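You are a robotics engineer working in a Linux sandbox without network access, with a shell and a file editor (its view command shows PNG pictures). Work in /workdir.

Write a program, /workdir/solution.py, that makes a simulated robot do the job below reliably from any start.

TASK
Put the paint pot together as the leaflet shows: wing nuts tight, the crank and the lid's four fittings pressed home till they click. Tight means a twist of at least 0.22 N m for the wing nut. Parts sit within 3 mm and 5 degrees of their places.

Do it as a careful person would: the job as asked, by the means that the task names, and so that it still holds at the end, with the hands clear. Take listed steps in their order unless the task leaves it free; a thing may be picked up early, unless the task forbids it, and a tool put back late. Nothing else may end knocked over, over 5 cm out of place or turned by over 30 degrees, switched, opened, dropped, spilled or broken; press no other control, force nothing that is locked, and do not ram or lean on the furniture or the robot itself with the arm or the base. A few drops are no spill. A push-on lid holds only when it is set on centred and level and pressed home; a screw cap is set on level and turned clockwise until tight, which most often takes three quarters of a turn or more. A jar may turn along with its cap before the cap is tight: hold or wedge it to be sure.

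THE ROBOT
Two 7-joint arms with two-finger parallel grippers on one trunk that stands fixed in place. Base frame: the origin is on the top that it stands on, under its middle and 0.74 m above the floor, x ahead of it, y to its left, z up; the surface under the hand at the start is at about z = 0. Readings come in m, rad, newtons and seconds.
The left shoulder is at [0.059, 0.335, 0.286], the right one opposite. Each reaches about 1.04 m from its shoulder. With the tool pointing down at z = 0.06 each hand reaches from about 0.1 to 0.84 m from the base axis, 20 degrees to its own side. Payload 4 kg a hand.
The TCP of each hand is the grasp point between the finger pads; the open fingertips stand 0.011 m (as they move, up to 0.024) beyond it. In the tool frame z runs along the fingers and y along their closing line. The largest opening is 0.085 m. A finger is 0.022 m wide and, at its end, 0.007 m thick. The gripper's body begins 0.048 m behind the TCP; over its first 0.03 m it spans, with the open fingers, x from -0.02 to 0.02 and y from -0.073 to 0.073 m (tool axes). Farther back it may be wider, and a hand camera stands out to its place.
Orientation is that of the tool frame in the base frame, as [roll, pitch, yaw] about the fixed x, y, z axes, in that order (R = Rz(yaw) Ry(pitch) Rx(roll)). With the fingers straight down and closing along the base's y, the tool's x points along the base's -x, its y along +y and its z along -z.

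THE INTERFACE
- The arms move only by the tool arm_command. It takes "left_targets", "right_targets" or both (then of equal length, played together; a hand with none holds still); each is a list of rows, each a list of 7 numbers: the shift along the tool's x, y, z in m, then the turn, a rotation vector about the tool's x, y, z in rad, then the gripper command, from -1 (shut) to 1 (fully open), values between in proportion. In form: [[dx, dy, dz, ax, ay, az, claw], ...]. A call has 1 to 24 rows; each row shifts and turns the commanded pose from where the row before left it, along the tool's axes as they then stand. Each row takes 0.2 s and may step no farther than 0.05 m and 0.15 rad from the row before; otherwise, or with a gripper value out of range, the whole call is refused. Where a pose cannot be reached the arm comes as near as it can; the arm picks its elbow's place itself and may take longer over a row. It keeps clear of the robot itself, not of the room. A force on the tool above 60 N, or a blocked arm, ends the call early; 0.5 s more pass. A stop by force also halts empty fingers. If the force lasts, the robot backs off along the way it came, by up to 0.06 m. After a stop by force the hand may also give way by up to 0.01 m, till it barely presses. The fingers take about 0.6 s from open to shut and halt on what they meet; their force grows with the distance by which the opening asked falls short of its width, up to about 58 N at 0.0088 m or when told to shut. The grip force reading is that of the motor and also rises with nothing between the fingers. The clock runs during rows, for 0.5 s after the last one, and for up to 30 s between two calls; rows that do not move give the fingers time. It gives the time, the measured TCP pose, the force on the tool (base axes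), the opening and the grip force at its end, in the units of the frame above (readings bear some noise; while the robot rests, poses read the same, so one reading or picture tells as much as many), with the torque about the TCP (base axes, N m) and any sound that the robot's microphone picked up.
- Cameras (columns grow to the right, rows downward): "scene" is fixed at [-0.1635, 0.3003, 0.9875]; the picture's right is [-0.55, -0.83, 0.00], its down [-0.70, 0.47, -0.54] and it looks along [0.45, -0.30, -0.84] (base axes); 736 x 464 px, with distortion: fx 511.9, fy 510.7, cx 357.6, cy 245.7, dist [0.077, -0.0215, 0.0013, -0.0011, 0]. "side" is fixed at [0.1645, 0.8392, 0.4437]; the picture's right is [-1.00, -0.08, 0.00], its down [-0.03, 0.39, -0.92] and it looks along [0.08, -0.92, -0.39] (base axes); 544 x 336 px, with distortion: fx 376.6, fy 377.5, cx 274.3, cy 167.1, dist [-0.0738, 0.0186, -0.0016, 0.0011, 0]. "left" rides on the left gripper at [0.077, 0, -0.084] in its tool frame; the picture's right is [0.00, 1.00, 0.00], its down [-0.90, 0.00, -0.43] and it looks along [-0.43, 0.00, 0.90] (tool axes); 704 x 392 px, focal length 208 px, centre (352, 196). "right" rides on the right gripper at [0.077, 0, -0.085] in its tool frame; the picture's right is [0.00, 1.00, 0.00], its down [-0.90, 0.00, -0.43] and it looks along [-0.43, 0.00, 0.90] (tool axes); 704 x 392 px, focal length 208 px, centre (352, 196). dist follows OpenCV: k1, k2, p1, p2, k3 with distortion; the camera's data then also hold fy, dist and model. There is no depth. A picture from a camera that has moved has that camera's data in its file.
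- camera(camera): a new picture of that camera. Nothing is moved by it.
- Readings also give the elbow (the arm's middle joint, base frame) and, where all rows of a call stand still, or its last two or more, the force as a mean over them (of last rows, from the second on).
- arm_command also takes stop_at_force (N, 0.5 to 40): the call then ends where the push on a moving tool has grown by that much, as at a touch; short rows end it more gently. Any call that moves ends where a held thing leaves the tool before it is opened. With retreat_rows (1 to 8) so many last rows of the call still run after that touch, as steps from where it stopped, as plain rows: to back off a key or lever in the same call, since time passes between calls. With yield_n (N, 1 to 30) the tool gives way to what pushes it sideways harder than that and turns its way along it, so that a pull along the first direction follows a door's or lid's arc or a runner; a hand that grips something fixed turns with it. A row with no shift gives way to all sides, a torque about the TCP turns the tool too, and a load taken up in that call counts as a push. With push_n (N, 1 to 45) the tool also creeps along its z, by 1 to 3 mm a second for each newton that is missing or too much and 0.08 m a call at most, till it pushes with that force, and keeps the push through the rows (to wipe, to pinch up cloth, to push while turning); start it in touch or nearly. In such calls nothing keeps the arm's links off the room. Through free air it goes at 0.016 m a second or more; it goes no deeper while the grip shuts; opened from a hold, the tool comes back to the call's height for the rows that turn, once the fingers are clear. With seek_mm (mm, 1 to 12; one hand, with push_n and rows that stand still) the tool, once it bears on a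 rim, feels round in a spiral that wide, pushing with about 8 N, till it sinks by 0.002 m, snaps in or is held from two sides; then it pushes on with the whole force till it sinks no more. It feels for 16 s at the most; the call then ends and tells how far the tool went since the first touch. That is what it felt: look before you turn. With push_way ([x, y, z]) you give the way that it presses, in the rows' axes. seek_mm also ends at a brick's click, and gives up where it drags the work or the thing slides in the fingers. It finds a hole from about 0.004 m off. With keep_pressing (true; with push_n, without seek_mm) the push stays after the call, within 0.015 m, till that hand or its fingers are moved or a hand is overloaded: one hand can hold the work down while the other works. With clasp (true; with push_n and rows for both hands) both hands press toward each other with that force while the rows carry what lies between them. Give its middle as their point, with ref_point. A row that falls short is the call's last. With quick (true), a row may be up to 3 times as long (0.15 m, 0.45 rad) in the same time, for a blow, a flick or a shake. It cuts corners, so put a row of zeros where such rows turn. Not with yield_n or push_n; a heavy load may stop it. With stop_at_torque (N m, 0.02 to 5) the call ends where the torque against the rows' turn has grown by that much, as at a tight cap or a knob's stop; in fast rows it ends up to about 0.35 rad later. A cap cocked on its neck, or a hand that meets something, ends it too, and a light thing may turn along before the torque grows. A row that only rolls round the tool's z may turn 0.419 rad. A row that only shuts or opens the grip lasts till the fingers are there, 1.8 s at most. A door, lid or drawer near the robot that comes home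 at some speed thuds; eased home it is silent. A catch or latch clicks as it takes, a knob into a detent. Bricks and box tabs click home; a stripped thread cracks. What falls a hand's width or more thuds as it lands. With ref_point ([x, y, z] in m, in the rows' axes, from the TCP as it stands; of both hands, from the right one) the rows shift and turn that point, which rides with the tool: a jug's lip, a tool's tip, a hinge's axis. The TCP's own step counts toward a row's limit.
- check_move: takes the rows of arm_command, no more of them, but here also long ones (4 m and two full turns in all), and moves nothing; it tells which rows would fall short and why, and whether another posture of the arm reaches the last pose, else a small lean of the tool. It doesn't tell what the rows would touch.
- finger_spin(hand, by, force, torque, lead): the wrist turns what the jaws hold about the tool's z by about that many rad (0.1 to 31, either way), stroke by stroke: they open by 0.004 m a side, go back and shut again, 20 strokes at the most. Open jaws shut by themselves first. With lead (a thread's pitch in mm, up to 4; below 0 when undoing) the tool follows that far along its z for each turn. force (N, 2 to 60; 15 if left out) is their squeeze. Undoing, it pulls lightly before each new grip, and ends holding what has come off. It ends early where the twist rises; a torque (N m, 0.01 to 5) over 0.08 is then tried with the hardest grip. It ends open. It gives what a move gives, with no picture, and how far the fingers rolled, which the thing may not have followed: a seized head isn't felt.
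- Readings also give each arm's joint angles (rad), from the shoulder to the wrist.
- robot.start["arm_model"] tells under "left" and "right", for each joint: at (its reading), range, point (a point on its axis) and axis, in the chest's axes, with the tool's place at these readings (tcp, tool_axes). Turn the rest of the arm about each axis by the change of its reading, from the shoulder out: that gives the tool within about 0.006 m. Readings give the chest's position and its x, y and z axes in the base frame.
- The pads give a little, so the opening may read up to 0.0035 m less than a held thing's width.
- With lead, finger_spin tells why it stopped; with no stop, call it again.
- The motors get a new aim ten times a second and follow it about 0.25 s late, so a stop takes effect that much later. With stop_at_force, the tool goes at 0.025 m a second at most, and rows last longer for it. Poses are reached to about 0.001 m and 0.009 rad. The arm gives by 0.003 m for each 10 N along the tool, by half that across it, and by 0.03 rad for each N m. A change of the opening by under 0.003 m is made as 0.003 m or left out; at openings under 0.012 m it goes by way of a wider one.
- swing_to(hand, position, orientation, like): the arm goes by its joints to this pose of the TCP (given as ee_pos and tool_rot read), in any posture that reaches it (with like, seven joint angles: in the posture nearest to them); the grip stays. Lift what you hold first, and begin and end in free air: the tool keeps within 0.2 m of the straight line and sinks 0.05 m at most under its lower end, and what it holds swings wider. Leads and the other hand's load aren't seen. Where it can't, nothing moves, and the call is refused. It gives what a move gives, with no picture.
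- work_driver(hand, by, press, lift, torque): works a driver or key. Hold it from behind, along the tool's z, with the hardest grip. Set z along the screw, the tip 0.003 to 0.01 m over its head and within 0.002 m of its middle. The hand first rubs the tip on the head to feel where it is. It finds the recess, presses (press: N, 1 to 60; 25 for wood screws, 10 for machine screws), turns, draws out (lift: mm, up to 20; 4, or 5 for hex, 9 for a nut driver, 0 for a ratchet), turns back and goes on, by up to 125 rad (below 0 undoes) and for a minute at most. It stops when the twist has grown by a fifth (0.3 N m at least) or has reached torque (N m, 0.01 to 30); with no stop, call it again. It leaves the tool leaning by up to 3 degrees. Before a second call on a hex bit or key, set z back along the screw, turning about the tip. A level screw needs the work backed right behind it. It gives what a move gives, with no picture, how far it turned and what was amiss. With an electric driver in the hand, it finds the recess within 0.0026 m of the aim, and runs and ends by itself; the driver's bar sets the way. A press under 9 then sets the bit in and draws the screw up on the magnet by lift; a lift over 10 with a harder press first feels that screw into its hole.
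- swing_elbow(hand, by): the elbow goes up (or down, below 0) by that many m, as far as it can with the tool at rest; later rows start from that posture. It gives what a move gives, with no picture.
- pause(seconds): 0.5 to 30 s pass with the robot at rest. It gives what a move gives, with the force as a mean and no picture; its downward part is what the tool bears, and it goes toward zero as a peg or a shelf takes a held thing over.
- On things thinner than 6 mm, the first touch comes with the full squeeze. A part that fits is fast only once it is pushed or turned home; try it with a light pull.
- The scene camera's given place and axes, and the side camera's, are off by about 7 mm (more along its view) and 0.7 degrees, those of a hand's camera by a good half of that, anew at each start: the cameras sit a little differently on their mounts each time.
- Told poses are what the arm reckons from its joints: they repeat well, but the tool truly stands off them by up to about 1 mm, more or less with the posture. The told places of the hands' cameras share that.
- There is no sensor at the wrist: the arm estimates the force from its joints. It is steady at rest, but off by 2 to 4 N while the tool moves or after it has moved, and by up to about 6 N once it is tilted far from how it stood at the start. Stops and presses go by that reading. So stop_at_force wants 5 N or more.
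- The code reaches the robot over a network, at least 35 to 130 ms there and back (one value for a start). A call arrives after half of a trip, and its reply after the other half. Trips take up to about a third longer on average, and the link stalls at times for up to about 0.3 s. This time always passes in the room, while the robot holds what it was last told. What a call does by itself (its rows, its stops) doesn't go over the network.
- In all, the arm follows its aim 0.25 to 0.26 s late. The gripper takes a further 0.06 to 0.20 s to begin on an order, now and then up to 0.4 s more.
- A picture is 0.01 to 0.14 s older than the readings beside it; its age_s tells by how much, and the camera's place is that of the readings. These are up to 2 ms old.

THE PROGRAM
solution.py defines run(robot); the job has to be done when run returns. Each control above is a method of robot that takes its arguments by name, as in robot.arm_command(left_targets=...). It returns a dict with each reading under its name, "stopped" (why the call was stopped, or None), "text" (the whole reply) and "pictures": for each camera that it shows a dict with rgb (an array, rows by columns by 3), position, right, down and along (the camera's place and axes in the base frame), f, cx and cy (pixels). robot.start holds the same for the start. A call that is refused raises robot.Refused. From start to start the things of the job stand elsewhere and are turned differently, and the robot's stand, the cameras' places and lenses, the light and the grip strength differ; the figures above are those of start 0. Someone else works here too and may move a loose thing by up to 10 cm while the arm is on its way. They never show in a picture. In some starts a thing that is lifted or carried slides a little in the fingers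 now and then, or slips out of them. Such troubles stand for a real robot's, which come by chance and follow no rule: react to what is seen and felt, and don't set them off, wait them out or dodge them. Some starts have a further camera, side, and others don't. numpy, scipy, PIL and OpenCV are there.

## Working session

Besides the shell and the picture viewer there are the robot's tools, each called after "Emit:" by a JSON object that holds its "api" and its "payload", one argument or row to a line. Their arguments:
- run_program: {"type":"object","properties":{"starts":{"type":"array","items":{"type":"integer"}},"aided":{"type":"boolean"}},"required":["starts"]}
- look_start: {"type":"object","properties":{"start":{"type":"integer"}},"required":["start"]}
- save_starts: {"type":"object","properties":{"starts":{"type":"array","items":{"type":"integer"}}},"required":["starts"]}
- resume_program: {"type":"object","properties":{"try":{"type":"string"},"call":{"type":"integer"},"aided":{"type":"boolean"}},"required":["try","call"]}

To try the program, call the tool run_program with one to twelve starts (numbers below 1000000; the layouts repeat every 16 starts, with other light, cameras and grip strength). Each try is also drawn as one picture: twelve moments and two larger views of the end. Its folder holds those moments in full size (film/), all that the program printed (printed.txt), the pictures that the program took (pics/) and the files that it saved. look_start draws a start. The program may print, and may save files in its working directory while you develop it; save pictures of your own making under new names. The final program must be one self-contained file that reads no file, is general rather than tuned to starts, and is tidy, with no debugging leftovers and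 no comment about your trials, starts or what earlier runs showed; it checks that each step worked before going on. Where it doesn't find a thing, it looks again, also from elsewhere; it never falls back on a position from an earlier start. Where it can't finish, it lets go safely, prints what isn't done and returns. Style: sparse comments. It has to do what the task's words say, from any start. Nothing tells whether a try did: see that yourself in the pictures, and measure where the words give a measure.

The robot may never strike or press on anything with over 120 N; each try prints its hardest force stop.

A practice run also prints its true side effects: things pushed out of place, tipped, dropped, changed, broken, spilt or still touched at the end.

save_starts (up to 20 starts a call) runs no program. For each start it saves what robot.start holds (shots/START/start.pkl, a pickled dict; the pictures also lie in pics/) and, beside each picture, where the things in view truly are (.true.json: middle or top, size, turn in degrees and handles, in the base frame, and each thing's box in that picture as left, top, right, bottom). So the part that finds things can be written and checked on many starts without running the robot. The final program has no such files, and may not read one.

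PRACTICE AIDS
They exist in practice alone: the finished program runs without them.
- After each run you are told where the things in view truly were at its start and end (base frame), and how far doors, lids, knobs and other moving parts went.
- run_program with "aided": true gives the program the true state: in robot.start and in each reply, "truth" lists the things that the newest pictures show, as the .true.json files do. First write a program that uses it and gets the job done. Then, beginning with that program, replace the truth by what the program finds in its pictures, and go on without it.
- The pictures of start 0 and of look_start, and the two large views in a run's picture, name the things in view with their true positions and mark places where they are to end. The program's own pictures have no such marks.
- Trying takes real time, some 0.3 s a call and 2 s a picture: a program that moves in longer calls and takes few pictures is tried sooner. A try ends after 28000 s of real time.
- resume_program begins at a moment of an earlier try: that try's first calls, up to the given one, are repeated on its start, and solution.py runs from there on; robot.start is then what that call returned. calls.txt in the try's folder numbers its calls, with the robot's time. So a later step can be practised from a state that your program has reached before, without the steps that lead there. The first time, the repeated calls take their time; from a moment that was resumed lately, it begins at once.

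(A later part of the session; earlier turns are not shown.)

```bash
cd /workdir && ls && ls src bak tmp | head -150 && wc -l src/* && cat build.sh
```

```text
__pycache__
bak
build.sh
calls.py
dbg.py
dev.py
harvest.py
lg.sh
m1.py
m2.py
meas.py
pics
rp.py
runs
see.py
shots
solution.py
src
start0
sub.py
tmp
tools.py
bak:
src_1
src_ctx5a
src_ctx6a
src_ctx7a
src_ctx7b
src_ctx8a
src_ctx9a

src:
a_geometry.py
b_models.py
c_vision.py
d_arm.py
d_plan.py
e_cell.py
f_handle.py
g_job.py

tmp:
a.png
a.txt
b.png
b.txt
cam0.pkl
col.py
dial.py
dial2.py
dry.py
e1.py
e2.py
e3.py
ends.pk
ends.py
exp_base.py
held.py
m.png
m0.png
m1.png
m2.png
m3.png
mounts.pkl
needle.py
null.py
o1
o2
off.py
opt.py
picks.py
plan_all.py
q.py
raw.py
setup.py
sh.py
slips.py
sol_off.py
sv16.pkl
sv17.pkl
sv18.pkl
sv19.pkl
sv21.pkl
sv23.pkl
sv25.pkl
sv26.pkl
sv27.pkl
sv28.pkl
sv31.pkl
t.py
t1.py
t2.py
t3.py
t4.py
t5.py
t6.py
t7.py
track.py
unused.py
v.png
v.py
v2.py
white.py
x51.py
   232 src/a_geometry.py
   122 src/b_models.py
   487 src/c_vision.py
   340 src/d_arm.py
    92 src/d_plan.py
   314 src/e_cell.py
   397 src/f_handle.py
   265 src/g_job.py
  2249 total
#!/bin/bash
# build.sh [extra.py] : dev build (with debug lines); build.sh final : tidy build
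cd /workdir
if [ "$1" = final ]; then cat src/[a-g]_*.py | grep -v '#DEBUG' > solution.py
else cat src/[a-g]_*.py "$@" > solution.py; fi
python3 -m py_compile solution.py && wc -l solution.py
```

```bash
cd /workdir && diff -ru bak/src_ctx9a src
```

```text
diff -ru bak/src_ctx9a/b_models.py src/b_models.py
--- bak/src_ctx9a/b_models.py	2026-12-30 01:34:36.249470222 +0000
+++ src/b_models.py	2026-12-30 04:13:59.672814443 +0000
@@ -24,7 +24,7 @@
         super().__init__(name, pieces, round_=round_, **options)
         self.holds, self.kind = holds, name.split()[0]
         self.skin = np.vstack([piece.skin() for piece in pieces])
-        self.seat = self.last = None
+        self.seat = self.last = self.home = None
         self.turns, self.tight, self.false_leads = 0.0, False, []
 
 
diff -ru bak/src_ctx9a/c_vision.py src/c_vision.py
--- bak/src_ctx9a/c_vision.py	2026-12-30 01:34:36.249536573 +0000
+++ src/c_vision.py	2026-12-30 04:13:59.673761585 +0000
@@ -142,8 +142,11 @@
                            likeness=like[rows, peak + 1])
 
 
-def agreement(body, pictures, others):
-    """How well the pictures bear out a body's pose, and the most that one of them shows of it."""
+def agreement(body, pictures, others, lit=False):
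+    """How well the pictures bear out a body's pose, and the most that one of them shows of it.
+
+    If it is lit, not shaded by the fingers, its white pieces must look white.
+    """
     matches = list(filter(None, (match_edges(body, picture, others, 0) for picture in pictures)))
     if not matches:
         return 0.0, 0.0
@@ -153,6 +156,8 @@
     for tone in range(TONES.index("black")):
         if (tones == tone).mean() > 0.1:
             score *= 0.5 + 0.5 * ramp(like[tones == tone].mean(), 0, 0.3)
+    if lit and (tones == TONES.index("white")).mean() > 0.1:
+        score *= 0.5 + 0.5 * ramp(like[tones == TONES.index("white")].mean(), 0.2, 0.5)
     return score, max(m.share for m in matches)
 
 
@@ -322,7 +327,7 @@
                         if -0.007 < distances(known, apply(pose, part.skin)).min() < 0.011][:tries]
         for score, part.pose in guesses:
             fit({part: slack(150 * part.reach, 2, 0.2 / part.reach, 15)}, search.pictures, known, reaches)
-            match, share = agreement(part, search.pictures, known)
+            match, share = agreement(part, search.pictures, known, lit=True)
             if match > 0.35 and share > 0.25 and -0.005 < distances(known, apply(part.pose, part.skin)).min() < 0.012:
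                 misled = sum(norm(spot - part.centre()) < 0.025 for spot in part.false_leads)
                 on_pot = match > PLAIN and part.centre()[2] > 0.1
@@ -338,7 +343,7 @@
     options = []
     for kind in dict.fromkeys(part.kind for part in parts):
         alike = [part for part in parts if part.kind == kind]
-        earlier = [part.pose for part in alike if part.pose is not None]
+        earlier = [pose for part in alike for pose in (part.pose, part.home) if pose is not None]
         for search in searches:
             options += candidates(alike[0], search, known, earlier, 1 + len(alike) + 3 * (kind in ("liner", "crank")))
             earlier = []
@@ -358,7 +363,7 @@
 
 def polish(part, pictures, others, random):
     """Refits a part from poses round its own and keeps the best; returns how well that agrees."""
-    small = part.reach < 0.06
+    small, slender = part.kind in [*SMALL_KINDS, "washer"], part.kind in SMALL_KINDS[:2]
     best, score = part.pose, -1.0
     for attempt in range(60 if small else 8):
         if attempt >= (10 if small else 2) and score > PLAIN + 0.15:
@@ -366,15 +371,16 @@
         scale = min(attempt, 1) if attempt < 10 else 1 + attempt % 4
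         nudge = random.normal(size=6) * slack(2, 2.5, 0.25 / part.reach) * np.repeat([scale ** 0.5, scale], 3)
         part.pose = shift(part.centre(best)) @ screw(nudge) @ shift(-part.centre(best)) @ best
+        part.pose = part.pose @ rise(0.01 * random.normal() * slender * (attempt % 2))
         fit({part: slack(4, tip=0.2 / part.reach)}, pictures, others, (4, 2, 1, 1))
         match, share = agreement(part, pictures, others)
         if attempt == 0 or (match > score + 0.015 and share > 0.3):
             best, score = part.pose, match
     part.pose = best
-    if part.kind == "coupler" and end_for_end(part, pictures, others):
+    if part.kind == "coupler" and end_for_end(part, pictures):
         part.pose = best @ rise(2 * part.middle[2]) @ spin(X, np.pi)
     fit({part: slack(2, tip=0.1 / part.reach)}, pictures, others, (2, 1, 1))
-    return agreement(part, pictures, others)[0]
+    return agreement(part, pictures, others, lit=True)[0]
 
 
 def fit_between_pads(part, pads, pictures, others, random, margin):
@@ -397,17 +403,31 @@
     part.pose = best
 
 
-def end_for_end(coupler, pictures, others):
+def brass_width(picture, middles, side):
+    """How wide in mm the brass is that shows along some points, measured to either side of them."""
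+    points = middles[:, None] + np.arange(-7.5, 7.6, 0.25)[:, None] * MM * side
+    rgb = picture.colours(picture.project(points.reshape(-1, 3))[0].reshape(len(middles), -1, 2)).mean(0)
+    warmth = (rgb[:, 0] - rgb[:, 2]) / (rgb.max(1) + 15)
+    halves = np.array([warmth[:31], warmth[:29:-1]])
+    ground, brass = halves[:, :3].mean(1, keepdims=True), np.quantile(warmth[14:-14], 0.7)
+    if brass < ground.max() + 0.2:
+        return None
+    return 0.25 * np.maximum.accumulate(ramp((halves - ground) / (brass - ground), 0.3, 0.6), 1).sum()
+
+
+def end_for_end(coupler, pictures):
     """Whether the end taken for the coupler's stem is in truth its thicker top."""
-    excess, weight = np.zeros(2), np.full(2, 0.1)
-    for match in filter(None, (match_edges(coupler, picture, others, 2.5) for picture in pictures)):
-        pixel = norm(match.picture.pose[:3, 3] - coupler.centre()) / match.picture.lens[0, 0]
-        shares = (np.abs(match.points[:, 2] - [[0.006], [0.036]]) < 0.0045) * match.strength
-        excess += shares @ match.offsets * pixel
-        weight += shares.sum(1)
-    stem, top = excess / weight
-    log("ends %.2f" % ((stem - top) / MM))  #DEBUG
-    return stem - top > 0.8 * MM
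+    votes = 0.0
+    for picture in pictures:
+        view, axis = coupler.centre() - picture.pose[:3, 3], coupler.pose[:3, 2]
+        side = np.cross(axis, view)
+        clear = np.arange(min(9 * abs(view @ axis) / (norm(side) + 1e-9), 9) + 11, 20.1, 0.5) * MM
+        stem, top = (brass_width(picture, coupler.centre() + np.outer(way * clear, axis), side / norm(side))
+                     for way in (-1, 1))
+        if stem and top and len(clear) > 2:
+            votes += np.clip(stem - top, -2, 2) * len(clear) ** 3
+        log("ends", stem, top, len(clear))  #DEBUG
+    return votes > 0
 
 
 def lay_down(part, pictures, others, floors):
diff -ru bak/src_ctx9a/d_arm.py src/d_arm.py
--- bak/src_ctx9a/d_arm.py	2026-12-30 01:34:36.249445778 +0000
+++ src/d_arm.py	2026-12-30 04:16:01.180115545 +0000
@@ -131,7 +131,7 @@
         """What this arm must keep off. An idle other arm counts as gone home, unless asked as of now."""
         other = self.other
         limb = other.as_body(other.joints, other.tool) if now or other.load else other.at_home
-        return self.cell.known([self.load, *without]) + [limb]
+        return self.cell.known([self.load, *without]) + self.cell.unexplored + [limb]
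 
     def spheres(self):
         """Centres and radii that stand in for the arm in pictures."""
diff -ru bak/src_ctx9a/e_cell.py src/e_cell.py
--- bak/src_ctx9a/e_cell.py	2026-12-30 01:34:36.249490184 +0000
+++ src/e_cell.py	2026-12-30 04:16:01.178745899 +0000
@@ -15,7 +15,7 @@
         self.robot, self.state = robot, robot.start
         self.random = np.random.default_rng(0)
         self.parts, self.bench, self.stand = make_parts(), make_bench(), make_stand()
-        self.unexplored = Body("unexplored", [box(None, (0, 900), (-900, 900), (0, 190))], np.eye(4))
+        self.unexplored = [Body("unexplored", [box(None, (0, 900), (-900, 900), (0, 190))], np.eye(4))]
         self.arms = [Arm(self, "left"), Arm(self, "right")]
         self.base, self.doubt, self.done = self.parts["pot"], False, 0
 
@@ -24,7 +24,7 @@
         return next((arm for arm in self.arms if arm.load), None)
 
     def known(self, without=()):
-        bodies = [self.stand, self.unexplored, self.bench, *self.parts.values()]
+        bodies = [self.stand, self.bench, *self.parts.values()]
         return [body for body in bodies if body.pose is not None and body not in without]
 
     def loose(self):
@@ -135,30 +135,47 @@
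             for part in group:  #DEBUG
                 report(self, part, "sorted", part.pose is not None and part.option.match)  #DEBUG
 
+    def find_bench(self, pictures):
+        """Finds the board by its holders, and roughly how the cameras sit; tells whether that is borne out."""
+        bench = self.bench
+        guesses = Search(pictures, (0.0, -0.66), (0.62, 0.5), [self.stand]).guesses(bench, 0, 0.0, [0.0])
+        if not guesses:
+            return False
+        bench.pose, lid, pot = guesses[0][1], self.parts["lid"], self.parts["pot"]
+        fit({bench: slack(5, 0.5, 0.1, 1)}, pictures, [])
+        for name, place in HOLDERS.items():
+            self.parts[name].pose = bench.pose @ shift(np.array(place) * MM)
+        slacks = {bench: slack(5, 0.5, 0.1, 1), lid: slack(5, 1, 0.5, 3), pot: slack(5, 0.5, 0.1, 1)}
+        fit(slacks, pictures, self.known(), (8, 5, 3, 2, 1), mounts=True)
+        bench.pose = levelled(bench.pose, 0.0)
+        log("bench", bench.pose[:3, 3], agreement(bench, pictures, [])[0])  #DEBUG
+        return agreement(bench, pictures, [])[0] > 0.3
+
+    def take_stock(self, parts, pictures):
+        """Finds parts all over the top, trying their holders as well."""
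+        for part in parts:
+            if part.name in HOLDERS:
+                part.home = self.bench.pose @ shift(np.array(HOLDERS[part.name]) * MM)
+        self.sort_out(parts, pictures)
+
     def explore(self):
         """Finds the board and the parts, and how the cameras sit on the hands."""
         bench, lid, pot = self.bench, self.parts["lid"], self.parts["pot"]
         for arm in self.arms:
             arm.open_to(0.085)
-        pictures = self.survey()
-        for jitter in (0.05, 0.08, 0):
-            guesses = Search(pictures, (0.0, -0.66), (0.62, 0.5), [self.stand]).guesses(bench, 0, 0.0, [0.0])
-            if guesses:
-                bench.pose = guesses[0][1]
-                fit({bench: slack(5, 0.5, 0.1, 1)}, pictures, [])
-                for name, place in HOLDERS.items():
-                    self.parts[name].pose = bench.pose @ shift(np.array(place) * MM)
-                slacks = {bench: slack(5, 0.5, 0.1, 1), lid: slack(5, 1, 0.5, 3), pot: slack(5, 0.5, 0.1, 1)}
-                fit(slacks, pictures, self.known([self.unexplored]), (8, 5, 3, 2, 1), mounts=True)
-                bench.pose = levelled(bench.pose, 0.0)
-                log("bench", bench.pose[:3, 3], agreement(bench, pictures, [])[0])  #DEBUG
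-                if agreement(bench, pictures, [])[0] > 0.3:
-                    break
-            if not jitter:
-                raise Setback("the board wasn't found")
+        for jitter in (0, 0.05, 0.08):
             pictures = self.survey(jitter)
-        self.unexplored.pose = None
-        self.sort_out(list(self.parts.values()), pictures)
+            if self.find_bench(pictures):
+                break
+        else:
+            raise Setback("the board wasn't found")
+        for jitter in (0.05, 0):
+            self.take_stock(list(self.parts.values()), pictures)
+            tall = [self.parts[name] for name in ("liner", "stirrer", "tube")]
+            if not jitter or all(part.pose is not None and agreement(part, pictures, [])[0] > 0.42 for part in tall):
+                break
+            pictures = self.survey(jitter)
+        self.unexplored = []
         for part in (pot, lid):
             if part.pose is None:
                 self.locate(part)
@@ -197,7 +214,7 @@
         shown = [single for single, share in singles if share > 0.25]
         report(self, part, "confirm", match, np.round(singles, 2).tolist())  #DEBUG
         twins = [other for other in self.parts.values() if other.kind == part.kind and other.seat is not None]
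-        return (match > PLAIN and len(shown) > 1 and min(shown) > 0.75 * PLAIN
+        return (match > PLAIN - 0.05 * (part.kind == "stirrer") and len(shown) > 1 and min(shown) > 0.75 * PLAIN
                 and all(norm(twin.centre() - part.centre()) > 0.012 for twin in twins))
 
     def recognise(self, part, pictures):
@@ -226,7 +243,7 @@
         """Looks for a part round where it was last, or over the whole top."""
         if everywhere or part.last is None:
             pictures = self.survey(0.05)
-            return self.sort_out([part] if part is self.base else self.loose(), pictures)
+            return self.take_stock([part] if part is self.base else self.loose(), pictures)
         pictures = self.look_at(part.last * [1, 1, 0] + 0.03 * UP, 0.3, 0.09, 3)
         self.sort_out([part], pictures, part.last, 0.3)
 
@@ -256,10 +273,10 @@
         fit({base: slack(2, 0.3, 0.3, 1)}, pictures, self.known(), (5, 3, 2, 1, 1))
         match = agreement(base, pictures, self.known())[0]
         report(self, base, "base", match)  #DEBUG
-        if match < 0.42:
+        self.doubt = match < 0.36
+        if self.doubt:
             base.pose = earlier
         self.follow_base()
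-        self.doubt = match < 0.42
         return not self.doubt
 
     def locate_base(self):
@@ -283,3 +300,15 @@
         base.pose = best if score > 0.42 else earlier
         if not self.measure_base(pictures):
             raise Setback("the pot wasn't found")
+        if norm(base.pose[:2, 3] - earlier[:2, 3]) > 0.006:
+            self.review_bench(shift((base.pose - earlier)[:3, 3] * [1, 1, 0]))
+
+    def review_bench(self, move):
+        """Finds out whether the board, and all on it, has made the same move as the pot."""
+        bench, pictures, options = self.bench, self.survey(), []
+        for bench.pose in (bench.pose, move @ bench.pose):
+            fit({bench: slack(5, 0.5, 0.1, 1)}, pictures, [self.base], (8, 5, 3, 2, 1))
+            options.append((agreement(bench, pictures, [self.base])[0], levelled(bench.pose, 0.0)))
+        log("bench", [(round(match, 2), pose[:2, 3].round(3)) for match, pose in options])  #DEBUG
+        bench.pose = max(options, key=lambda option: option[0])[1]
+        self.take_stock(self.loose(), pictures)
diff -ru bak/src_ctx9a/f_handle.py src/f_handle.py
--- bak/src_ctx9a/f_handle.py	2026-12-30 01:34:36.249513568 +0000
+++ src/f_handle.py	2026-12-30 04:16:01.180590145 +0000
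@@ -76,7 +76,10 @@
     close_on(arm, part, move, leeway)
     arm.load, arm.grip, arm.width = part, inv(move.grasp), arm.gap
     arm.origin, part.pose, part.tight = part.pose, None, False
-    arm.settle(shift(move.path[0, :3, 3] - move.path[2, :3, 3]) @ arm.tool, stop_at_force=20)
+    if arm.line(shift(move.path[0, :3, 3] - move.path[2, :3, 3]) @ arm.tool, stop_at_force=20):
+        part.false_leads.append(part.centre(arm.origin))
+        let_go(arm, 0.05)
+        raise Setback(f"the {part.name} didn't come free")
     return arm
 
 
```

```bash
cd /workdir && cat src/e_cell.py
```

```text
# ---------------------------------------------------------------- looking about

SIGHT = LENS @ spin(Y, 15 * DEG)
SURVEY = [(0.36, 0.26), (0.2, 0.38), (0.2, 0.12), (0.36, -0.01),
          (0.2, -0.14), (0.38, -0.26), (0.2, -0.39), (0.38, -0.48)]
BASE_HEIGHTS = {"pot": BOARD_TOP, "lid": BOARD_TOP + 0.106}


class Cell:
    """What is known of the workplace, and the means to learn more."""

    def __init__(self, robot):
        self.robot, self.state = robot, robot.start
        self.random = np.random.default_rng(0)
        self.parts, self.bench, self.stand = make_parts(), make_bench(), make_stand()
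        self.unexplored = [Body("unexplored", [box(None, (0, 900), (-900, 900), (0, 190))], np.eye(4))]
        self.arms = [Arm(self, "left"), Arm(self, "right")]
        self.base, self.doubt, self.done = self.parts["pot"], False, 0

    @property
    def holder(self):
        return next((arm for arm in self.arms if arm.load), None)

    def known(self, without=()):
        bodies = [self.stand, self.bench, *self.parts.values()]
        return [body for body in bodies if body.pose is not None and body not in without]

    def loose(self):
        return [part for part in self.parts.values() if part.seat is None and part is not self.base]

    def fix(self, part):
        """From now on the part counts as one with the pot."""
        part.seat = inv(self.base.pose) @ part.pose

    def follow_base(self):
        for part in self.parts.values():
            if part.seat is not None:
                part.pose = self.base.pose @ part.seat

    def rebase(self, base):
        members = [part for part in self.parts.values() if part not in self.loose() and part is not base]
        self.base, base.seat = base, None
        for part in members:
            self.fix(part)

    def viewpoint(self, arm, points, distance, seen, steepest, turning, avoid):
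        """The posture from which an arm's camera best sees the points from a new side."""
        target = points.mean(0)
        slants, azimuths = np.array([(0, 0)] + list(product(np.arange(20, steepest + 1, 20) * DEG, circle(12)))).T
        eyes = shift(target) @ spin(Z, azimuths) @ spin(Y, slants) @ rise(distance) @ DOWN
        bodies = arm.obstacles()
        solid = [body for body in bodies[:-1] if distances([body], points, limit=0.01).max() > 0.001]
        covered = np.array([hidden(solid, eye, points) for eye in eyes[:, :3, 3]])
        if arm.other.load:
            covered |= [in_line_of_sight(*arm.other.spheres(), eye, points).any(1) for eye in eyes[:, :3, 3]]
        costs = 5 * covered.mean(1) + 0.5 * np.abs(slants - (steepest - 40) * DEG * 2)
        for picture in seen:
            way = target - picture.pose[:3, 3]
            costs += 3 * np.maximum(1.1 - np.arccos(np.abs(eyes[:, :3, 2] @ way / norm(way)).clip(0, 1)), 0)
        tools = (eyes[:, None] @ spin(Z, circle(12)) @ inv(SIGHT)).reshape(-1, 4, 4)
        costs = np.repeat(costs, 12) + 2 * norm(tools[:, :3, 3] - arm.tool[:3, 3], axis=1)
        costs += 0.2 * self.random.random(len(costs))
        for picture in seen:
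            costs += turning * np.maximum(tools[:, :3, 1] @ picture.pose[:3, 0], 0)
        free = hand_room(bodies + avoid, tools, arm.gap, 0.03) > 0.025
        return arm.posture(tools[free, None], costs[free], haste=0.6, avoid=avoid) if free.any() else None

    def glance(self, points, distance, seen=(), arms=None, steepest=40, turning=0.0, avoid=()):
        """Takes a picture of the points with a hand's camera."""
        for _ in range(5):
            best = None
            for farther, arm in product((0, 0.03, 0.07, 0.12, 0.2), arms or self.arms):
                if best is None or best.cost > 4.5 + 12 * farther + turning or best.farther == farther:
                    view = self.viewpoint(arm, points, distance + farther, seen, steepest, turning, list(avoid))
                    if view and (best is None or view.cost + 12 * farther < best.cost):
                        best, best.cost, best.farther = view, view.cost + 12 * farther, farther
            if best is None:
                break
            with suppress(NoWay):
                best.arm.travel(best)
                best.arm.rest()
                log("glance", best.arm.name, "cost %.1f" % best.cost, "dist %.2f" % norm((best.arm.tool @ LENS)[:3, 3] - points.mean(0)))  #DEBUG
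                return best.arm.picture()
        raise Setback("no view of the place")

    def look_at(self, centre, distance, spread=0.01, count=2):
        points = centre + spread * np.array([[0, 0, 0], [1, 0, 0], [-1, 0, 0], [0, 1, 0], [0, -1, 0]])
        pictures = []
        for _ in range(count):
            pictures.append(self.glance(points, distance, pictures))
        return pictures

    def survey(self, jitter=0.0):
        """Pictures of the whole top from above."""
        pictures = []
        for spot in SURVEY:
            arm = self.arms[spot[1] < 0]
            eye = shift(np.r_[spot, 0.33] + jitter * self.random.uniform(-1, 1, 3) * [1, 0.5, 0.3])
            yaws = np.array([0, 25, -25, 50, -50, 90, -90]) * DEG
            tools = eye @ spin(Z, yaws - arm.side * np.pi / 2) @ DOWN @ inv(SIGHT)
            free = hand_room(arm.obstacles(), tools, arm.gap) > 0.02
            posture = arm.posture(tools[free, None], 2 * np.abs(yaws[free])) if free.any() else None
            try:
                if posture:
                    arm.travel(posture)
                    pictures.append(arm.picture())
            except Setback as setback:
                print(setback)
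        if len(pictures) < 4:
            raise Setback("too little of the top was seen")
        return pictures

    def search_on_base(self, pictures):
        """A search for what has fallen into the pot or onto it."""
        middle = self.base.centre()[:2]
        fitted = [part for part in self.parts.values() if part.seat is not None and part.kind in SMALL_KINDS[2:]]
        floors = self.base.pose[2, 3] + np.array([0.1, 0.106, 0.012] if self.base.kind == "pot" else [0.006])
        return Search(pictures, middle - 0.12, middle + 0.12, fitted, floors)

    def sort_out(self, parts, pictures, centre=None, reach=1.0):
        """Finds parts on the top, the large ones first, within reach of a centre."""
        corners = apply(self.bench.pose, np.array([[-0.4, -0.57, 0], [0.3, 0.575, 0]]))[:, :2]
        centre = corners.mean(0) if centre is None else centre[:2]
        low, high = np.clip([centre - reach, centre + reach], *corners)
        searches = [Search(pictures, low, np.maximum(high, low + 0.05), self.known(parts))]
        if self.base in self.known(parts) and norm(self.base.centre()[:2] - centre) < reach + 0.06:
            searches.append(self.search_on_base(pictures))
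        for kinds in (["pot"], ["lid", "gasket"], ["liner"], ["washer"], SMALL_KINDS):
            group = [part for part in parts if part.kind in kinds]
            parts = [part for part in parts if part not in group]
            identify(group, searches, self.known(group + parts))
            searches[0].leave_out([part for part in group if part.pose is not None])
            for part in group:  #DEBUG
                report(self, part, "sorted", part.pose is not None and part.option.match)  #DEBUG

    def find_bench(self, pictures):
        """Finds the board by its holders, and roughly how the cameras sit; tells whether that is borne out."""
        bench = self.bench
        guesses = Search(pictures, (0.0, -0.66), (0.62, 0.5), [self.stand]).guesses(bench, 0, 0.0, [0.0])
        if not guesses:
            return False
        bench.pose, lid, pot = guesses[0][1], self.parts["lid"], self.parts["pot"]
        fit({bench: slack(5, 0.5, 0.1, 1)}, pictures, [])
        for name, place in HOLDERS.items():
            self.parts[name].pose = bench.pose @ shift(np.array(place) * MM)
        slacks = {bench: slack(5, 0.5, 0.1, 1), lid: slack(5, 1, 0.5, 3), pot: slack(5, 0.5, 0.1, 1)}
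        fit(slacks, pictures, self.known(), (8, 5, 3, 2, 1), mounts=True)
        bench.pose = levelled(bench.pose, 0.0)
        log("bench", bench.pose[:3, 3], agreement(bench, pictures, [])[0])  #DEBUG
        return agreement(bench, pictures, [])[0] > 0.3

    def take_stock(self, parts, pictures):
        """Finds parts all over the top, trying their holders as well."""
        for part in parts:
            if part.name in HOLDERS:
                part.home = self.bench.pose @ shift(np.array(HOLDERS[part.name]) * MM)
        self.sort_out(parts, pictures)

    def explore(self):
        """Finds the board and the parts, and how the cameras sit on the hands."""
        bench, lid, pot = self.bench, self.parts["lid"], self.parts["pot"]
        for arm in self.arms:
            arm.open_to(0.085)
        for jitter in (0, 0.05, 0.08):
            pictures = self.survey(jitter)
            if self.find_bench(pictures):
                break
        else:
            raise Setback("the board wasn't found")
        for jitter in (0.05, 0):
            self.take_stock(list(self.parts.values()), pictures)
            tall = [self.parts[name] for name in ("liner", "stirrer", "tube")]
            if not jitter or all(part.pose is not None and agreement(part, pictures, [])[0] > 0.42 for part in tall):
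                break
            pictures = self.survey(jitter)
        self.unexplored = []
        for part in (pot, lid):
            if part.pose is None:
                self.locate(part)
        close = []
        for arm in self.arms[::-1]:
            seen = []
            for _ in range(4):
                seen.append(self.glance(lid.centre()[None], 0.21, seen, [arm], turning=4))
            close += seen
        pot.pose = self.by_studs(pot.pose, pictures + close)
        slacks = {lid: slack(5, 1, 0.5, 3), pot: slack(5, 1, 0.2, 2)}
        fit(slacks, close, self.known(), (8, 5, 3, 2, 1, 1), mounts=True)
        fit({bench: slack(5, 0.5, 0.1, 1)}, pictures, self.known())
        bench.pose = levelled(bench.pose, 0.0)
        for part in self.known([self.stand, bench, lid]):
            fit({part: slack(4, 2, 0.1 / part.reach)}, pictures, self.known())
        for part in self.known([self.stand, bench]):  #DEBUG
            report(self, part, "explored", agreement(part, pictures, self.known())[0])  #DEBUG

    def by_studs(self, pose, pictures):
        """The pot's pose, turned so that its studs stand where they are seen and about as in the leaflet."""
        pot = self.parts["pot"]
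        turns = heading(self.bench.pose) - heading(pose) + np.arange(-45, 46, 1.5) * DEG
        return best_turn(Body("studs", pot.pieces[3:]), pose, turns, pictures, self.known([pot]))

    def confirm(self, part, pictures):
        """Sharpens a part's pose; tells whether every picture that shows it bears that out."""
        if part.pose is None:
            return False
        known = self.known()
        match = polish(part, pictures, known, self.random)
        if part.kind == "pot":
            part.pose = self.by_studs(part.pose, pictures)
        lay_down(part, pictures, known, FLOORS + (HOLDERS.get(part.name, (0, 0, 0))[2] * MM,))
        singles = [agreement(part, [picture], known) for picture in pictures]
        shown = [single for single, share in singles if share > 0.25]
        report(self, part, "confirm", match, np.round(singles, 2).tolist())  #DEBUG
        twins = [other for other in self.parts.values() if other.kind == part.kind and other.seat is not None]
        return (match > PLAIN - 0.05 * (part.kind == "stirrer") and len(shown) > 1 and min(shown) > 0.75 * PLAIN
                and all(norm(twin.centre() - part.centre()) > 0.012 for twin in twins))

    def recognise(self, part, pictures):
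        """Finds a part in close pictures, where it was thought to be or near there."""
        centre = part.centre()
        for other in self.loose():
            if other is not part and other.pose is not None and norm(other.centre() - centre) < 0.06 + other.reach:
                earlier = other.pose
                fit({other: slack(3, 2, 0.15 / other.reach)}, pictures, self.known(), (4, 2, 1))
                match, share = agreement(other, pictures, self.known())
                if match < 0.55 or share < 0.4:
                    other.pose = earlier
        if not part.round and part.kind in SMALL_KINDS and lean(part.pose) < 0.2:
            part.pose = best_turn(part, part.pose, circle(36), pictures, self.known())
        earlier = part.pose
        self.sort_out([part], pictures, centre, 0.03 + part.reach)
        if part.pose is None:
            part.pose = earlier
        if self.confirm(part, pictures):
            return True
        part.pose = None
        self.sort_out([part], pictures, centre, 0.13 + part.reach)
        return self.confirm(part, pictures)

    def hunt(self, part, everywhere):
        """Looks for a part round where it was last, or over the whole top."""
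        if everywhere or part.last is None:
            pictures = self.survey(0.05)
            return self.take_stock([part] if part is self.base else self.loose(), pictures)
        pictures = self.look_at(part.last * [1, 1, 0] + 0.03 * UP, 0.3, 0.09, 3)
        self.sort_out([part], pictures, part.last, 0.3)

    def locate(self, part):
        """Measures where a part is, from close by."""
        if part.pose is not None:
            part.last = part.centre()
        for attempt in range(5):
            if part.pose is None:
                self.hunt(part, everywhere=attempt > 2)
            if part.pose is not None:
                lead = part.centre()
                pictures = self.look_at(lead, 0.13 + 1.1 * part.reach, 0.5 * part.reach)
                if self.recognise(part, pictures):
                    part.last = part.centre()
                    if part is not self.base and norm((part.last - self.base.centre())[:2]) < 0.09:
                        self.measure_base(pictures)
                    return
                part.false_leads.append(lead)
                part.pose = None
        raise Lost(f"the {part.name} wasn't found")

    def measure_base(self, pictures):
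        """Refits the pot, or its lid once that is on; tells whether the pictures bear it out."""
        base, earlier = self.base, self.base.pose
        base.pose = levelled(earlier, BASE_HEIGHTS[base.kind])
        fit({base: slack(2, 0.3, 0.3, 1)}, pictures, self.known(), (5, 3, 2, 1, 1))
        match = agreement(base, pictures, self.known())[0]
        report(self, base, "base", match)  #DEBUG
        self.doubt = match < 0.36
        if self.doubt:
            base.pose = earlier
        self.follow_base()
        return not self.doubt

    def locate_base(self):
        """Measures the pot afresh from close by, also if it has been pushed or turned."""
        base, earlier = self.base, self.base.pose
        pictures = self.look_at(base.centre(), 0.22, 0.05)
        search = Search(pictures, earlier[:2, 3] - 0.2, earlier[:2, 3] + 0.2, [self.bench])
        guesses = search.guesses(base, 0, BASE_HEIGHTS[base.kind], heading(earlier) + np.arange(-45, 46, 5) * DEG)
        best, score = earlier, 0.0
        for base.pose in [earlier] + [pose for _, pose in guesses[:3]]:
            for reaches in (REACHES[1:], REACHES[3:]):
                self.follow_base()
                fit({base: slack(8, 0.3, 0.3, 6)}, pictures, self.known(), reaches)
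            if base.kind == "pot":
                base.pose = self.by_studs(base.pose, pictures)
            self.follow_base()
            match = agreement(base, pictures, self.known())[0]
            report(self, base, "relocate", match, np.degrees(heading(base.pose)))  #DEBUG
            if match > score + 0.02:
                best, score = base.pose, match
        base.pose = best if score > 0.42 else earlier
        if not self.measure_base(pictures):
            raise Setback("the pot wasn't found")
        if norm(base.pose[:2, 3] - earlier[:2, 3]) > 0.006:
            self.review_bench(shift((base.pose - earlier)[:3, 3] * [1, 1, 0]))

    def review_bench(self, move):
        """Finds out whether the board, and all on it, has made the same move as the pot."""
        bench, pictures, options = self.bench, self.survey(), []
        for bench.pose in (bench.pose, move @ bench.pose):
            fit({bench: slack(5, 0.5, 0.1, 1)}, pictures, [self.base], (8, 5, 3, 2, 1))
            options.append((agreement(bench, pictures, [self.base])[0], levelled(bench.pose, 0.0)))
        log("bench", [(round(match, 2), pose[:2, 3].round(3)) for match, pose in options])  #DEBUG
        bench.pose = max(options, key=lambda option: option[0])[1]
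        self.take_stock(self.loose(), pictures)
```

```bash
cd /workdir && cat src/f_handle.py
```

```text
# ---------------------------------------------------------------- picking and placing

CLEAR_HEIGHT = 0.195


class Place:
    """Where a part belongs on the pot, or on the lid once that is on. Lengths in mm.

    Entry is the height over the seat at which it meets its guide; early, how far it may drop.
    """

    def __init__(self, name, point, entry, early=0, hover=None, turn=None):
        self.name, self.local = name, shift(np.array(point) * MM)
        self.entry, self.early, self.hover = entry * MM, early * MM, (hover or entry + 30) * MM
        self.turn = turn

    def target(self, cell):
        turns = np.zeros(1) if self.name == "lid" else circle(24)
        costs = 0.0 if self.turn is None or cell.parts[self.name].round else 0.4 * np.abs(wrap(turns - self.turn * DEG))
        return SimpleNamespace(seats=cell.base.pose @ self.local @ spin(Z, turns), costs=costs,
                               hover=self.hover, early=self.early)

    def holds(self, cell):
        """Whether the part's pose as last measured is this place."""
        part = cell.parts[self.name]
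        pose = inv(cell.base.pose @ self.local) @ part.pose
        aside, high = norm(apply(pose, part.middle[None] * UP)[0, :2]), pose[2, 3]
        log("holds", self.name, "aside %.1f high %.1f lean %.1f" % (aside / MM, high / MM, lean(pose) / DEG))  #DEBUG
        if part.kind == "nut":
            return aside < 0.005 and -0.009 < high < 0.004 and lean(pose) < 0.25
        if part.kind in SMALL_KINDS[1:]:
            return aside < 0.004 and abs(high) < 0.005 and lean(pose) < 0.2
        return (aside < 0.0028 and abs(high) < 0.0028 and lean(pose) * part.reach < 0.003
                and (part.round or abs(heading(pose)) < 0.05))


def close_on(arm, part, move, leeway):
    """Takes the open fingers from above a part to their place round it, and shuts them."""
    _, near, grasp = part.pose @ inv(move.planned_for) @ move.path
    arm.settle(near)
    short = between(grasp, near, 11)[1]
    for _ in range(2):
        if arm.line(short, stop_at_force=8) is None:
            break
    if norm(arm.tool[:3, 3] - short[:3, 3]) > 0.003:
        arm.line(near)
        raise Setback(f"the fingers met something on their way to the {part.name}")
    if move.touch and arm.line(rise(-0.005) @ grasp, 0.002, stop_at_force=6):
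        early = min(tip_room(arm.obstacles([part]), arm.tool, arm.gap, thickness) for thickness in (0, 0.0075))
        log("touch dz %.1f" % (early / MM))  #DEBUG
        grasp = rise(np.clip(early, -0.0015, 0.0015)) @ grasp
    arm.line(grasp, 0.005)
    arm.open_to(0)
    log("gripped", part.name, "gap %.1f of %.1f" % (arm.gap / MM, move.width / MM))  #DEBUG
    if not max(move.width - leeway, 0.002) < arm.gap < move.width + 0.004:
        arm.open_to(move.opening)
        arm.line(near)
        raise Setback(f"the fingers missed the {part.name}")


def pick(cell, part, move, leeway=0.004):
    arm, move.planned_for = move.arm, part.pose
    log("pick", part.name, arm.name, "cost %.1f" % move.cost, "tilts", np.degrees([tilt(move.path[0]), tilt(move.place.path[0])]).round(), "open %.0f" % (move.opening / MM), "touch", move.touch)  #DEBUG
    arm.travel(move.pick)
    arm.open_to(move.opening)
    picture = arm.picture()
    fit({part: slack(1, 0.3, 0.3, 2)}, [picture], cell.known(), (3, 2, 1))
    match, share = agreement(part, [picture], cell.known())
    report(cell, part, "hover", match, share)  #DEBUG
    if share > 0.3 and match < 0.45:
        raise Setback(f"the {part.name} isn't where it was")
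    if share < 0.5:
        part.pose = move.planned_for
    close_on(arm, part, move, leeway)
    arm.load, arm.grip, arm.width = part, inv(move.grasp), arm.gap
    arm.origin, part.pose, part.tight = part.pose, None, False
    if arm.line(shift(move.path[0, :3, 3] - move.path[2, :3, 3]) @ arm.tool, stop_at_force=20):
        part.false_leads.append(part.centre(arm.origin))
        let_go(arm, 0.05)
        raise Setback(f"the {part.name} didn't come free")
    return arm


def lower(arm, pose, enough):
    """Lowers the held part till it bears; tells how far above the pose it stays."""
    goal = pose @ inv(arm.grip)
    for force in (7, 11):
        arm.line(rise(-0.003) @ goal, 0.005, stop_at_force=force)
        above = 0.0 if arm.load.tight else arm.tool[2, 3] - goal[2, 3]
        log("lowered", arm.load.name, "above %.1f" % (above / MM), arm.reading("force"), bool(arm.cell.state["stopped"]))  #DEBUG
        if above < enough:
            break
    return above


def let_go(arm, height):
    part = arm.load
    arm.line(rise(0.001) @ arm.tool)
    part.pose = arm.tool @ arm.grip
    arm.load = None
    arm.open_to(arm.width + 0.007)
    if arm.line(rise(0.015) @ arm.tool, stop_at_force=10):
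        arm.open_to(arm.width + 0.012)
    arm.line(rise(height) @ arm.tool)


def clear_spots(cell, part):
    """Two places on the board, well apart, with room for a part and a hand."""
    grid = np.stack(np.meshgrid(np.arange(-0.12, 0.13, 0.02), np.arange(-0.3, 0.4, 0.02), 0.09), -1).reshape(-1, 3)
    spots = apply(cell.bench.pose, grid)
    room = np.minimum(distances(cell.known([part]), spots, limit=0.078),
                      2 * distances(cell.known([part, cell.stand]), spots - 0.045 * UP, limit=0.033) + 0.012)
    room += 0.25 * distances(cell.known([part]), spots + 0.08 * UP, limit=0.15)
    room -= 0.02 * norm(spots - [0.42, 0, 0], axis=1)
    first = spots[room.argmax()]
    second = spots[(room - (norm(spots - first, axis=1) < 0.25)).argmax()]
    return shift([[*spot[:2], BOARD_TOP] for spot in (first, second)])


def resting_places(cell, part):
    """For each way that a part can lie, poses of it on a clear spot."""
    for spot, rest in product(clear_spots(cell, part), part.rests):
        footing = apply(rest, part.corners)
        if np.ptp(footing[footing[:, 2] < 0.002], axis=0).max() > 0.012:
            poses = spot @ spin(Z, circle(12)) @ rest
            poses = poses[distances(cell.known([part]), apply(rise(0.003) @ poses, part.skin)).min(1) > 0.002]
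            if len(poses):
                yield SimpleNamespace(seats=poses, costs=0.0, hover=0.06, early=0.001)


def plan_detour(cell, part, target):
    """A move that lays the part down so that it can then be taken to the target."""
    lying, best = part.pose, None
    for stop in resting_places(cell, part):
        if plan_move(cell, part, stop, np.inf) is None:
            continue
        onward = []
        for part.pose in stop.seats:
            onward.append(getattr(plan_move(cell, part, target, np.inf), "cost", 50.0))
        part.pose, stop.costs = lying, np.array(onward)
        log("detour", np.round(onward, 1))  #DEBUG
        move = plan_move(cell, part, stop, min(onward) + 3)
        if move and (best is None or move.cost < best.cost):
            best, best.onward = move, stop.costs[norm(stop.seats - move.place.seat, axis=(1, 2)).argmin()]
        if best and best.cost < 9:
            break
    return best


def set_down(arm, place):
    arm.travel(place)
    arm.line(rise(0.025) @ place.seat @ inv(arm.grip), stop_at_force=10)
    lower(arm, rise(-0.005) @ place.seat, 0.012)
    let_go(arm, 0.05)


def as_it_is(cell, part, pose):
    """Poses of a part on the clear spots, tipped as in the given pose."""
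    pose = shift(-part.centre(pose) * [1, 1, 0]) @ pose
    pose = rise(-apply(pose, part.corners)[:, 2].min()) @ pose
    return [SimpleNamespace(seats=spot @ spin(Z, circle(12)) @ pose, costs=0.0, hover=0.07, early=0.02)
            for spot in clear_spots(cell, part)]


def put_aside(cell, arm):
    """Lays the held part back, or on a clear spot, if need be just as it hangs under an upright hand."""
    part = arm.load
    stops = [*resting_places(cell, part), *as_it_is(cell, part, DOWN @ arm.grip)]
    if part.reach > 0.055:
        stops.insert(0, SimpleNamespace(seats=arm.origin[None], costs=0.0, hover=0.08, early=0.003))
    for stop in stops:
        place = release_at(part, inv(arm.grip), arm.width, stop, arm)
        if place:
            with suppress(NoWay):
                return set_down(arm, place)
    raise Setback(f"no place to lay the {part.name} down")


def rough_holds(part):
    """Level pinches across the middle of a part, however it lies."""
    holds = []
    for angle in circle(24):
        frame = shift(part.centre()) @ spin(Z, angle) @ DOWN
        skin = apply(inv(frame) @ part.pose, part.skin)
        span = skin[np.abs(skin[:, 0]) < 0.019, 1]
        if len(span) and np.ptp(span) < 0.062:
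            holds.append((inv(part.pose) @ frame @ shift([0, (span.min() + span.max()) / 2, 0]), np.ptp(span), 0, 0))
    return holds


def bring_out(cell, part):
    """Pinches a part wherever the fingers fit and lays it in the open, or else a part that is in its way."""
    near = [other for other in cell.loose() if other.pose is not None and other.kind in SMALL_KINDS
            and distances([other], apply(part.pose, part.skin)).min() < 0.035]
    for thing in sorted(near, key=lambda other: norm(other.centre() - part.centre())):
        if thing is not part:
            cell.locate(thing)
        holds = rough_holds(thing)
        for stop in as_it_is(cell, thing, thing.pose) if holds else ():
            move = plan_move(cell, thing, stop, holds=holds)
            if move:
                return set_down(pick(cell, thing, move, leeway=0.03), move.place)
    raise Setback(f"no grasp reaches the {part.name}")


def fetch(cell, part, place, failures, relaid):
    """Picks a located part up for its place, or lays it better, or brings it out; gives the arm that holds it, if any.

    Failures counts the earlier tries at the part as it lies now.
    """
    move = plan_move(cell, part, place.target(cell), 2.5)
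    stubborn = failures % 5 if part.kind in SMALL_KINDS else 0
    if stubborn < 4 and (move is None or stubborn > 1 or (move.cost > 6 and not relaid)):
        detour = plan_detour(cell, part, place.target(cell))
        if detour and (move is None or stubborn > 1
                       or max(detour.onward, detour.cost - detour.onward) < move.cost - 1):
            return set_down(pick(cell, part, detour), detour.place)
    return pick(cell, part, move) if move and stubborn < 4 else bring_out(cell, part)


def measure_load(cell, arm, wary=False):
    """Finds from both hands' cameras how the part sits in the fingers, and where the pot is."""
    part, pictures = arm.load, [arm.other.picture(), arm.picture()]
    part.pose, pads = arm.tool @ arm.grip, arm.tool @ rise(fingertip(arm.gap) - 0.006)
    try:
        known = cell.known()
        fit_between_pads(part, pads, pictures, known, cell.random, 0.04 if wary or part.reach > 0.055 else 0.12)
        if not cell.measure_base(pictures):
            raise Setback("the pot isn't where it was")
        fit({part: hinged(part, pads, FIRM_GRIP), cell.base: slack(0.7, 0.5, 0.2, 0.3)}, pictures, known, (2, 1, 1))
        cell.follow_base()
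        match = agreement(part, pictures, known)[0]
        report(cell, part, "held", match, [np.round(agreement(part, [p], known), 2).tolist() for p in pictures], "slid", (unscrew(inv(arm.tool @ arm.grip) @ part.pose) / np.repeat([MM, DEG], 3)).round(1))  #DEBUG
        if match < 0.42:
            raise Setback(f"the {part.name} isn't seen well in the fingers")
        arm.grip = inv(arm.tool) @ part.pose
    finally:
        part.pose = None


def stays_clear(arm, goal):
    """Whether a small move to the goal keeps the hand off everything."""
    path = between(arm.tool, goal, 5)
    return (norm(unscrew(inv(path[0]) @ goal)[3:]) < 0.25
            and hand_room(arm.obstacles(now=True), path, arm.gap).min() > -0.002)


def approach(cell, arm, place):
    """Carries the held part over its place, with the other hand watching; returns its seat on the base."""
    part = arm.load
    for _ in range(3):
        release = release_at(part, inv(arm.grip), arm.width, place.target(cell), arm)
        if release is None:
            break
        arm.travel(release)
        seat = inv(cell.base.pose) @ release.seat
        sweep = [arm.as_body(arm.joints, arm.tool) for _ in range(2)]
        sweep[0].pose, sweep[1].pose = rise(-place.hover / 2), rise(-place.hover)
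        foot = cell.random.choice(part.skin[part.skin[:, 2] < 0.045], 12)
        points = apply(arm.tool @ arm.grip, np.vstack([foot, np.outer([0, -0.005, -0.01] * 2, UP)]))
        cell.glance(points, 0.13 + part.reach, [arm.picture()], [arm.other], 60, avoid=sweep)
        measure_load(cell, arm)
        path = rise([place.hover, place.entry, place.early]) @ cell.base.pose @ seat @ inv(arm.grip)
        if all(stays_clear(arm, goal) for goal in path):
            return seat
    put_aside(cell, arm)
    raise Setback(f"the {part.name} sat badly in the fingers")


def aim(cell, arm, pose_on_base, wary=False):
    """Brings the held part to a pose by sight."""
    for looks in range(4):
        goal = cell.base.pose @ pose_on_base @ inv(arm.grip)
        miss = unscrew(inv(arm.aim @ arm.grip) @ goal @ arm.grip)
        if not stays_clear(arm, goal):
            raise Setback(f"the {arm.load.name} has turned in the fingers")
        arm.settle(goal, stop_at_force=12)
        if looks == 3 or (looks and norm(miss[:2]) < 0.001 and norm(miss[3:5]) < 0.03):
            return
        measure_load(cell, arm, wary)


def feel_in(arm):
    """Lets the held part feel for its hole."""
    way = (-arm.tool[2, :3]).tolist()
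    arm.rows([np.zeros(6)] * 10, push_n=8, seek_mm=3, push_way=way)
    log("seek", arm.cell.state["text"].split("\n")[0][:200])  #DEBUG


def deliver(cell, arm, place):
    """Sets the held part in its place."""
    part, seat = arm.load, approach(cell, arm, place)
    arm.settle(rise(place.hover) @ cell.base.pose @ seat @ inv(arm.grip), stop_at_force=12)
    enough = place.early + (0.0045 if part.kind in SMALL_KINDS[1:] else 0.003)
    for attempt in range(4):
        entry = seat
        if part.kind == "lid":
            entry = shift(apply(cell.parts["stirrer"].seat, 0.154 * UP[None])[0] * [1, 1, 0]) @ seat
        aim(cell, arm, rise(place.entry + 0.005) @ entry, wary=attempt == 2)
        above = lower(arm, cell.base.pose @ rise(place.entry - 0.007) @ entry, 0.002) if entry is not seat else 0.0
        if above < 0.002:
            if entry is not seat:
                aim(cell, arm, rise(0.031) @ seat)
            above = lower(arm, cell.base.pose @ seat, enough)
        else:
            above += place.entry
        if above >= enough:
            feel_in(arm)
            held = arm.tool @ arm.grip
            above = lower(arm, rise((cell.base.pose @ seat)[2, 3] - held[2, 3]) @ held, enough)
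        if above < enough:
            let_go(arm, max(0.04, place.entry if part.kind == "gasket" else 0))
            part.pose = cell.base.pose @ seat
            return
        arm.line(rise(place.entry + 0.005 - above) @ arm.tool, stop_at_force=15)
    put_aside(cell, arm)
    raise Setback(f"the {part.name} wouldn't go in")


def sits_well(cell, place, pictures, least):
    """Whether the pictures bear out that a part is in its place."""
    part = cell.parts[place.name]
    seat = inv(cell.base.pose) @ part.pose
    cell.measure_base(pictures)
    part.pose = cell.base.pose @ seat
    fit({part: slack(1.5, tip=0.04 / part.reach, turn=8)}, pictures, cell.known(), (4, 2, 1, 1))
    match = agreement(part, pictures, cell.known())[0]
    report(cell, part, "sits", match)  #DEBUG
    return match > least and place.holds(cell)


def is_on_stud(cell, place):
    """Looks for a washer in its place from side after side, since it hardly shows where the lid glares."""
    washer, pictures = cell.parts[place.name], []
    for _ in range(4):
        washer.pose = cell.base.pose @ place.local
        rim = apply(washer.pose @ spin(Z, circle(6)), np.array([[0.01, 0, 0.006]]))[:, 0]
        pictures.append(cell.glance(rim, 0.14, pictures, steepest=60))
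        if sits_well(cell, place, pictures[-1:], PLAIN):
            return True
    return False


def install(cell, place):
    """Gets a part into its place, whatever goes wrong on the way."""
    part = cell.parts[place.name]
    searches, relaid, spots = 0, False, []
    for arm in cell.arms:
        arm.barred.clear()
    for _ in range(16):
        checkpoint(cell, f"{place.name} {_}")  #DEBUG
        try:
            if not cell.holder:
                if cell.doubt:
                    cell.locate_base()
                seat = place.target(cell).seats[0]
                dropped = part.pose is None and part.last is not None
                if dropped and norm(part.last[:2] - seat[:2, 3]) < 0.04 + part.reach:
                    part.pose = seat
                if part.kind == "washer" and part.pose is not None and norm(part.centre() - seat[:3, 3]) < 0.02:
                    if is_on_stud(cell, place):
                        return
                cell.locate(part)
                if place.holds(cell):
                    return
                spots.append(part.centre())
                failures = sum(norm(spot - spots[-1]) < 0.006 for spot in spots[:-1])
                relaid = fetch(cell, part, place, failures, relaid) is None
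            if cell.holder and cell.holder.load is not part:
                put_aside(cell, cell.holder)
            elif cell.holder:
                deliver(cell, cell.holder, place)
                if sits_well(cell, place, [arm.picture() for arm in cell.arms], 0.38):
                    return
        except Setback as setback:
            print(f"{place.name}: {setback}")
            searches += isinstance(setback, Lost)
            if searches > 2:
                raise
            recover(cell)
    raise Setback(f"the {place.name} isn't in its place")


def recover(cell):
    """Takes stock after a setback."""
    arm = cell.holder
    try:
        if arm and arm.line(rise(max(CLEAR_HEIGHT - (arm.tool @ arm.grip)[2, 3], 0)) @ arm.aim, stop_at_force=15):
            let_go(arm, 0.04)
        if cell.holder and arm.troubles >= 2:
            put_aside(cell, arm)
    except Setback as setback:
        print(setback)
    for arm in cell.arms:
        arm.troubles = arm.troubles + 1 if arm.load else 0
```

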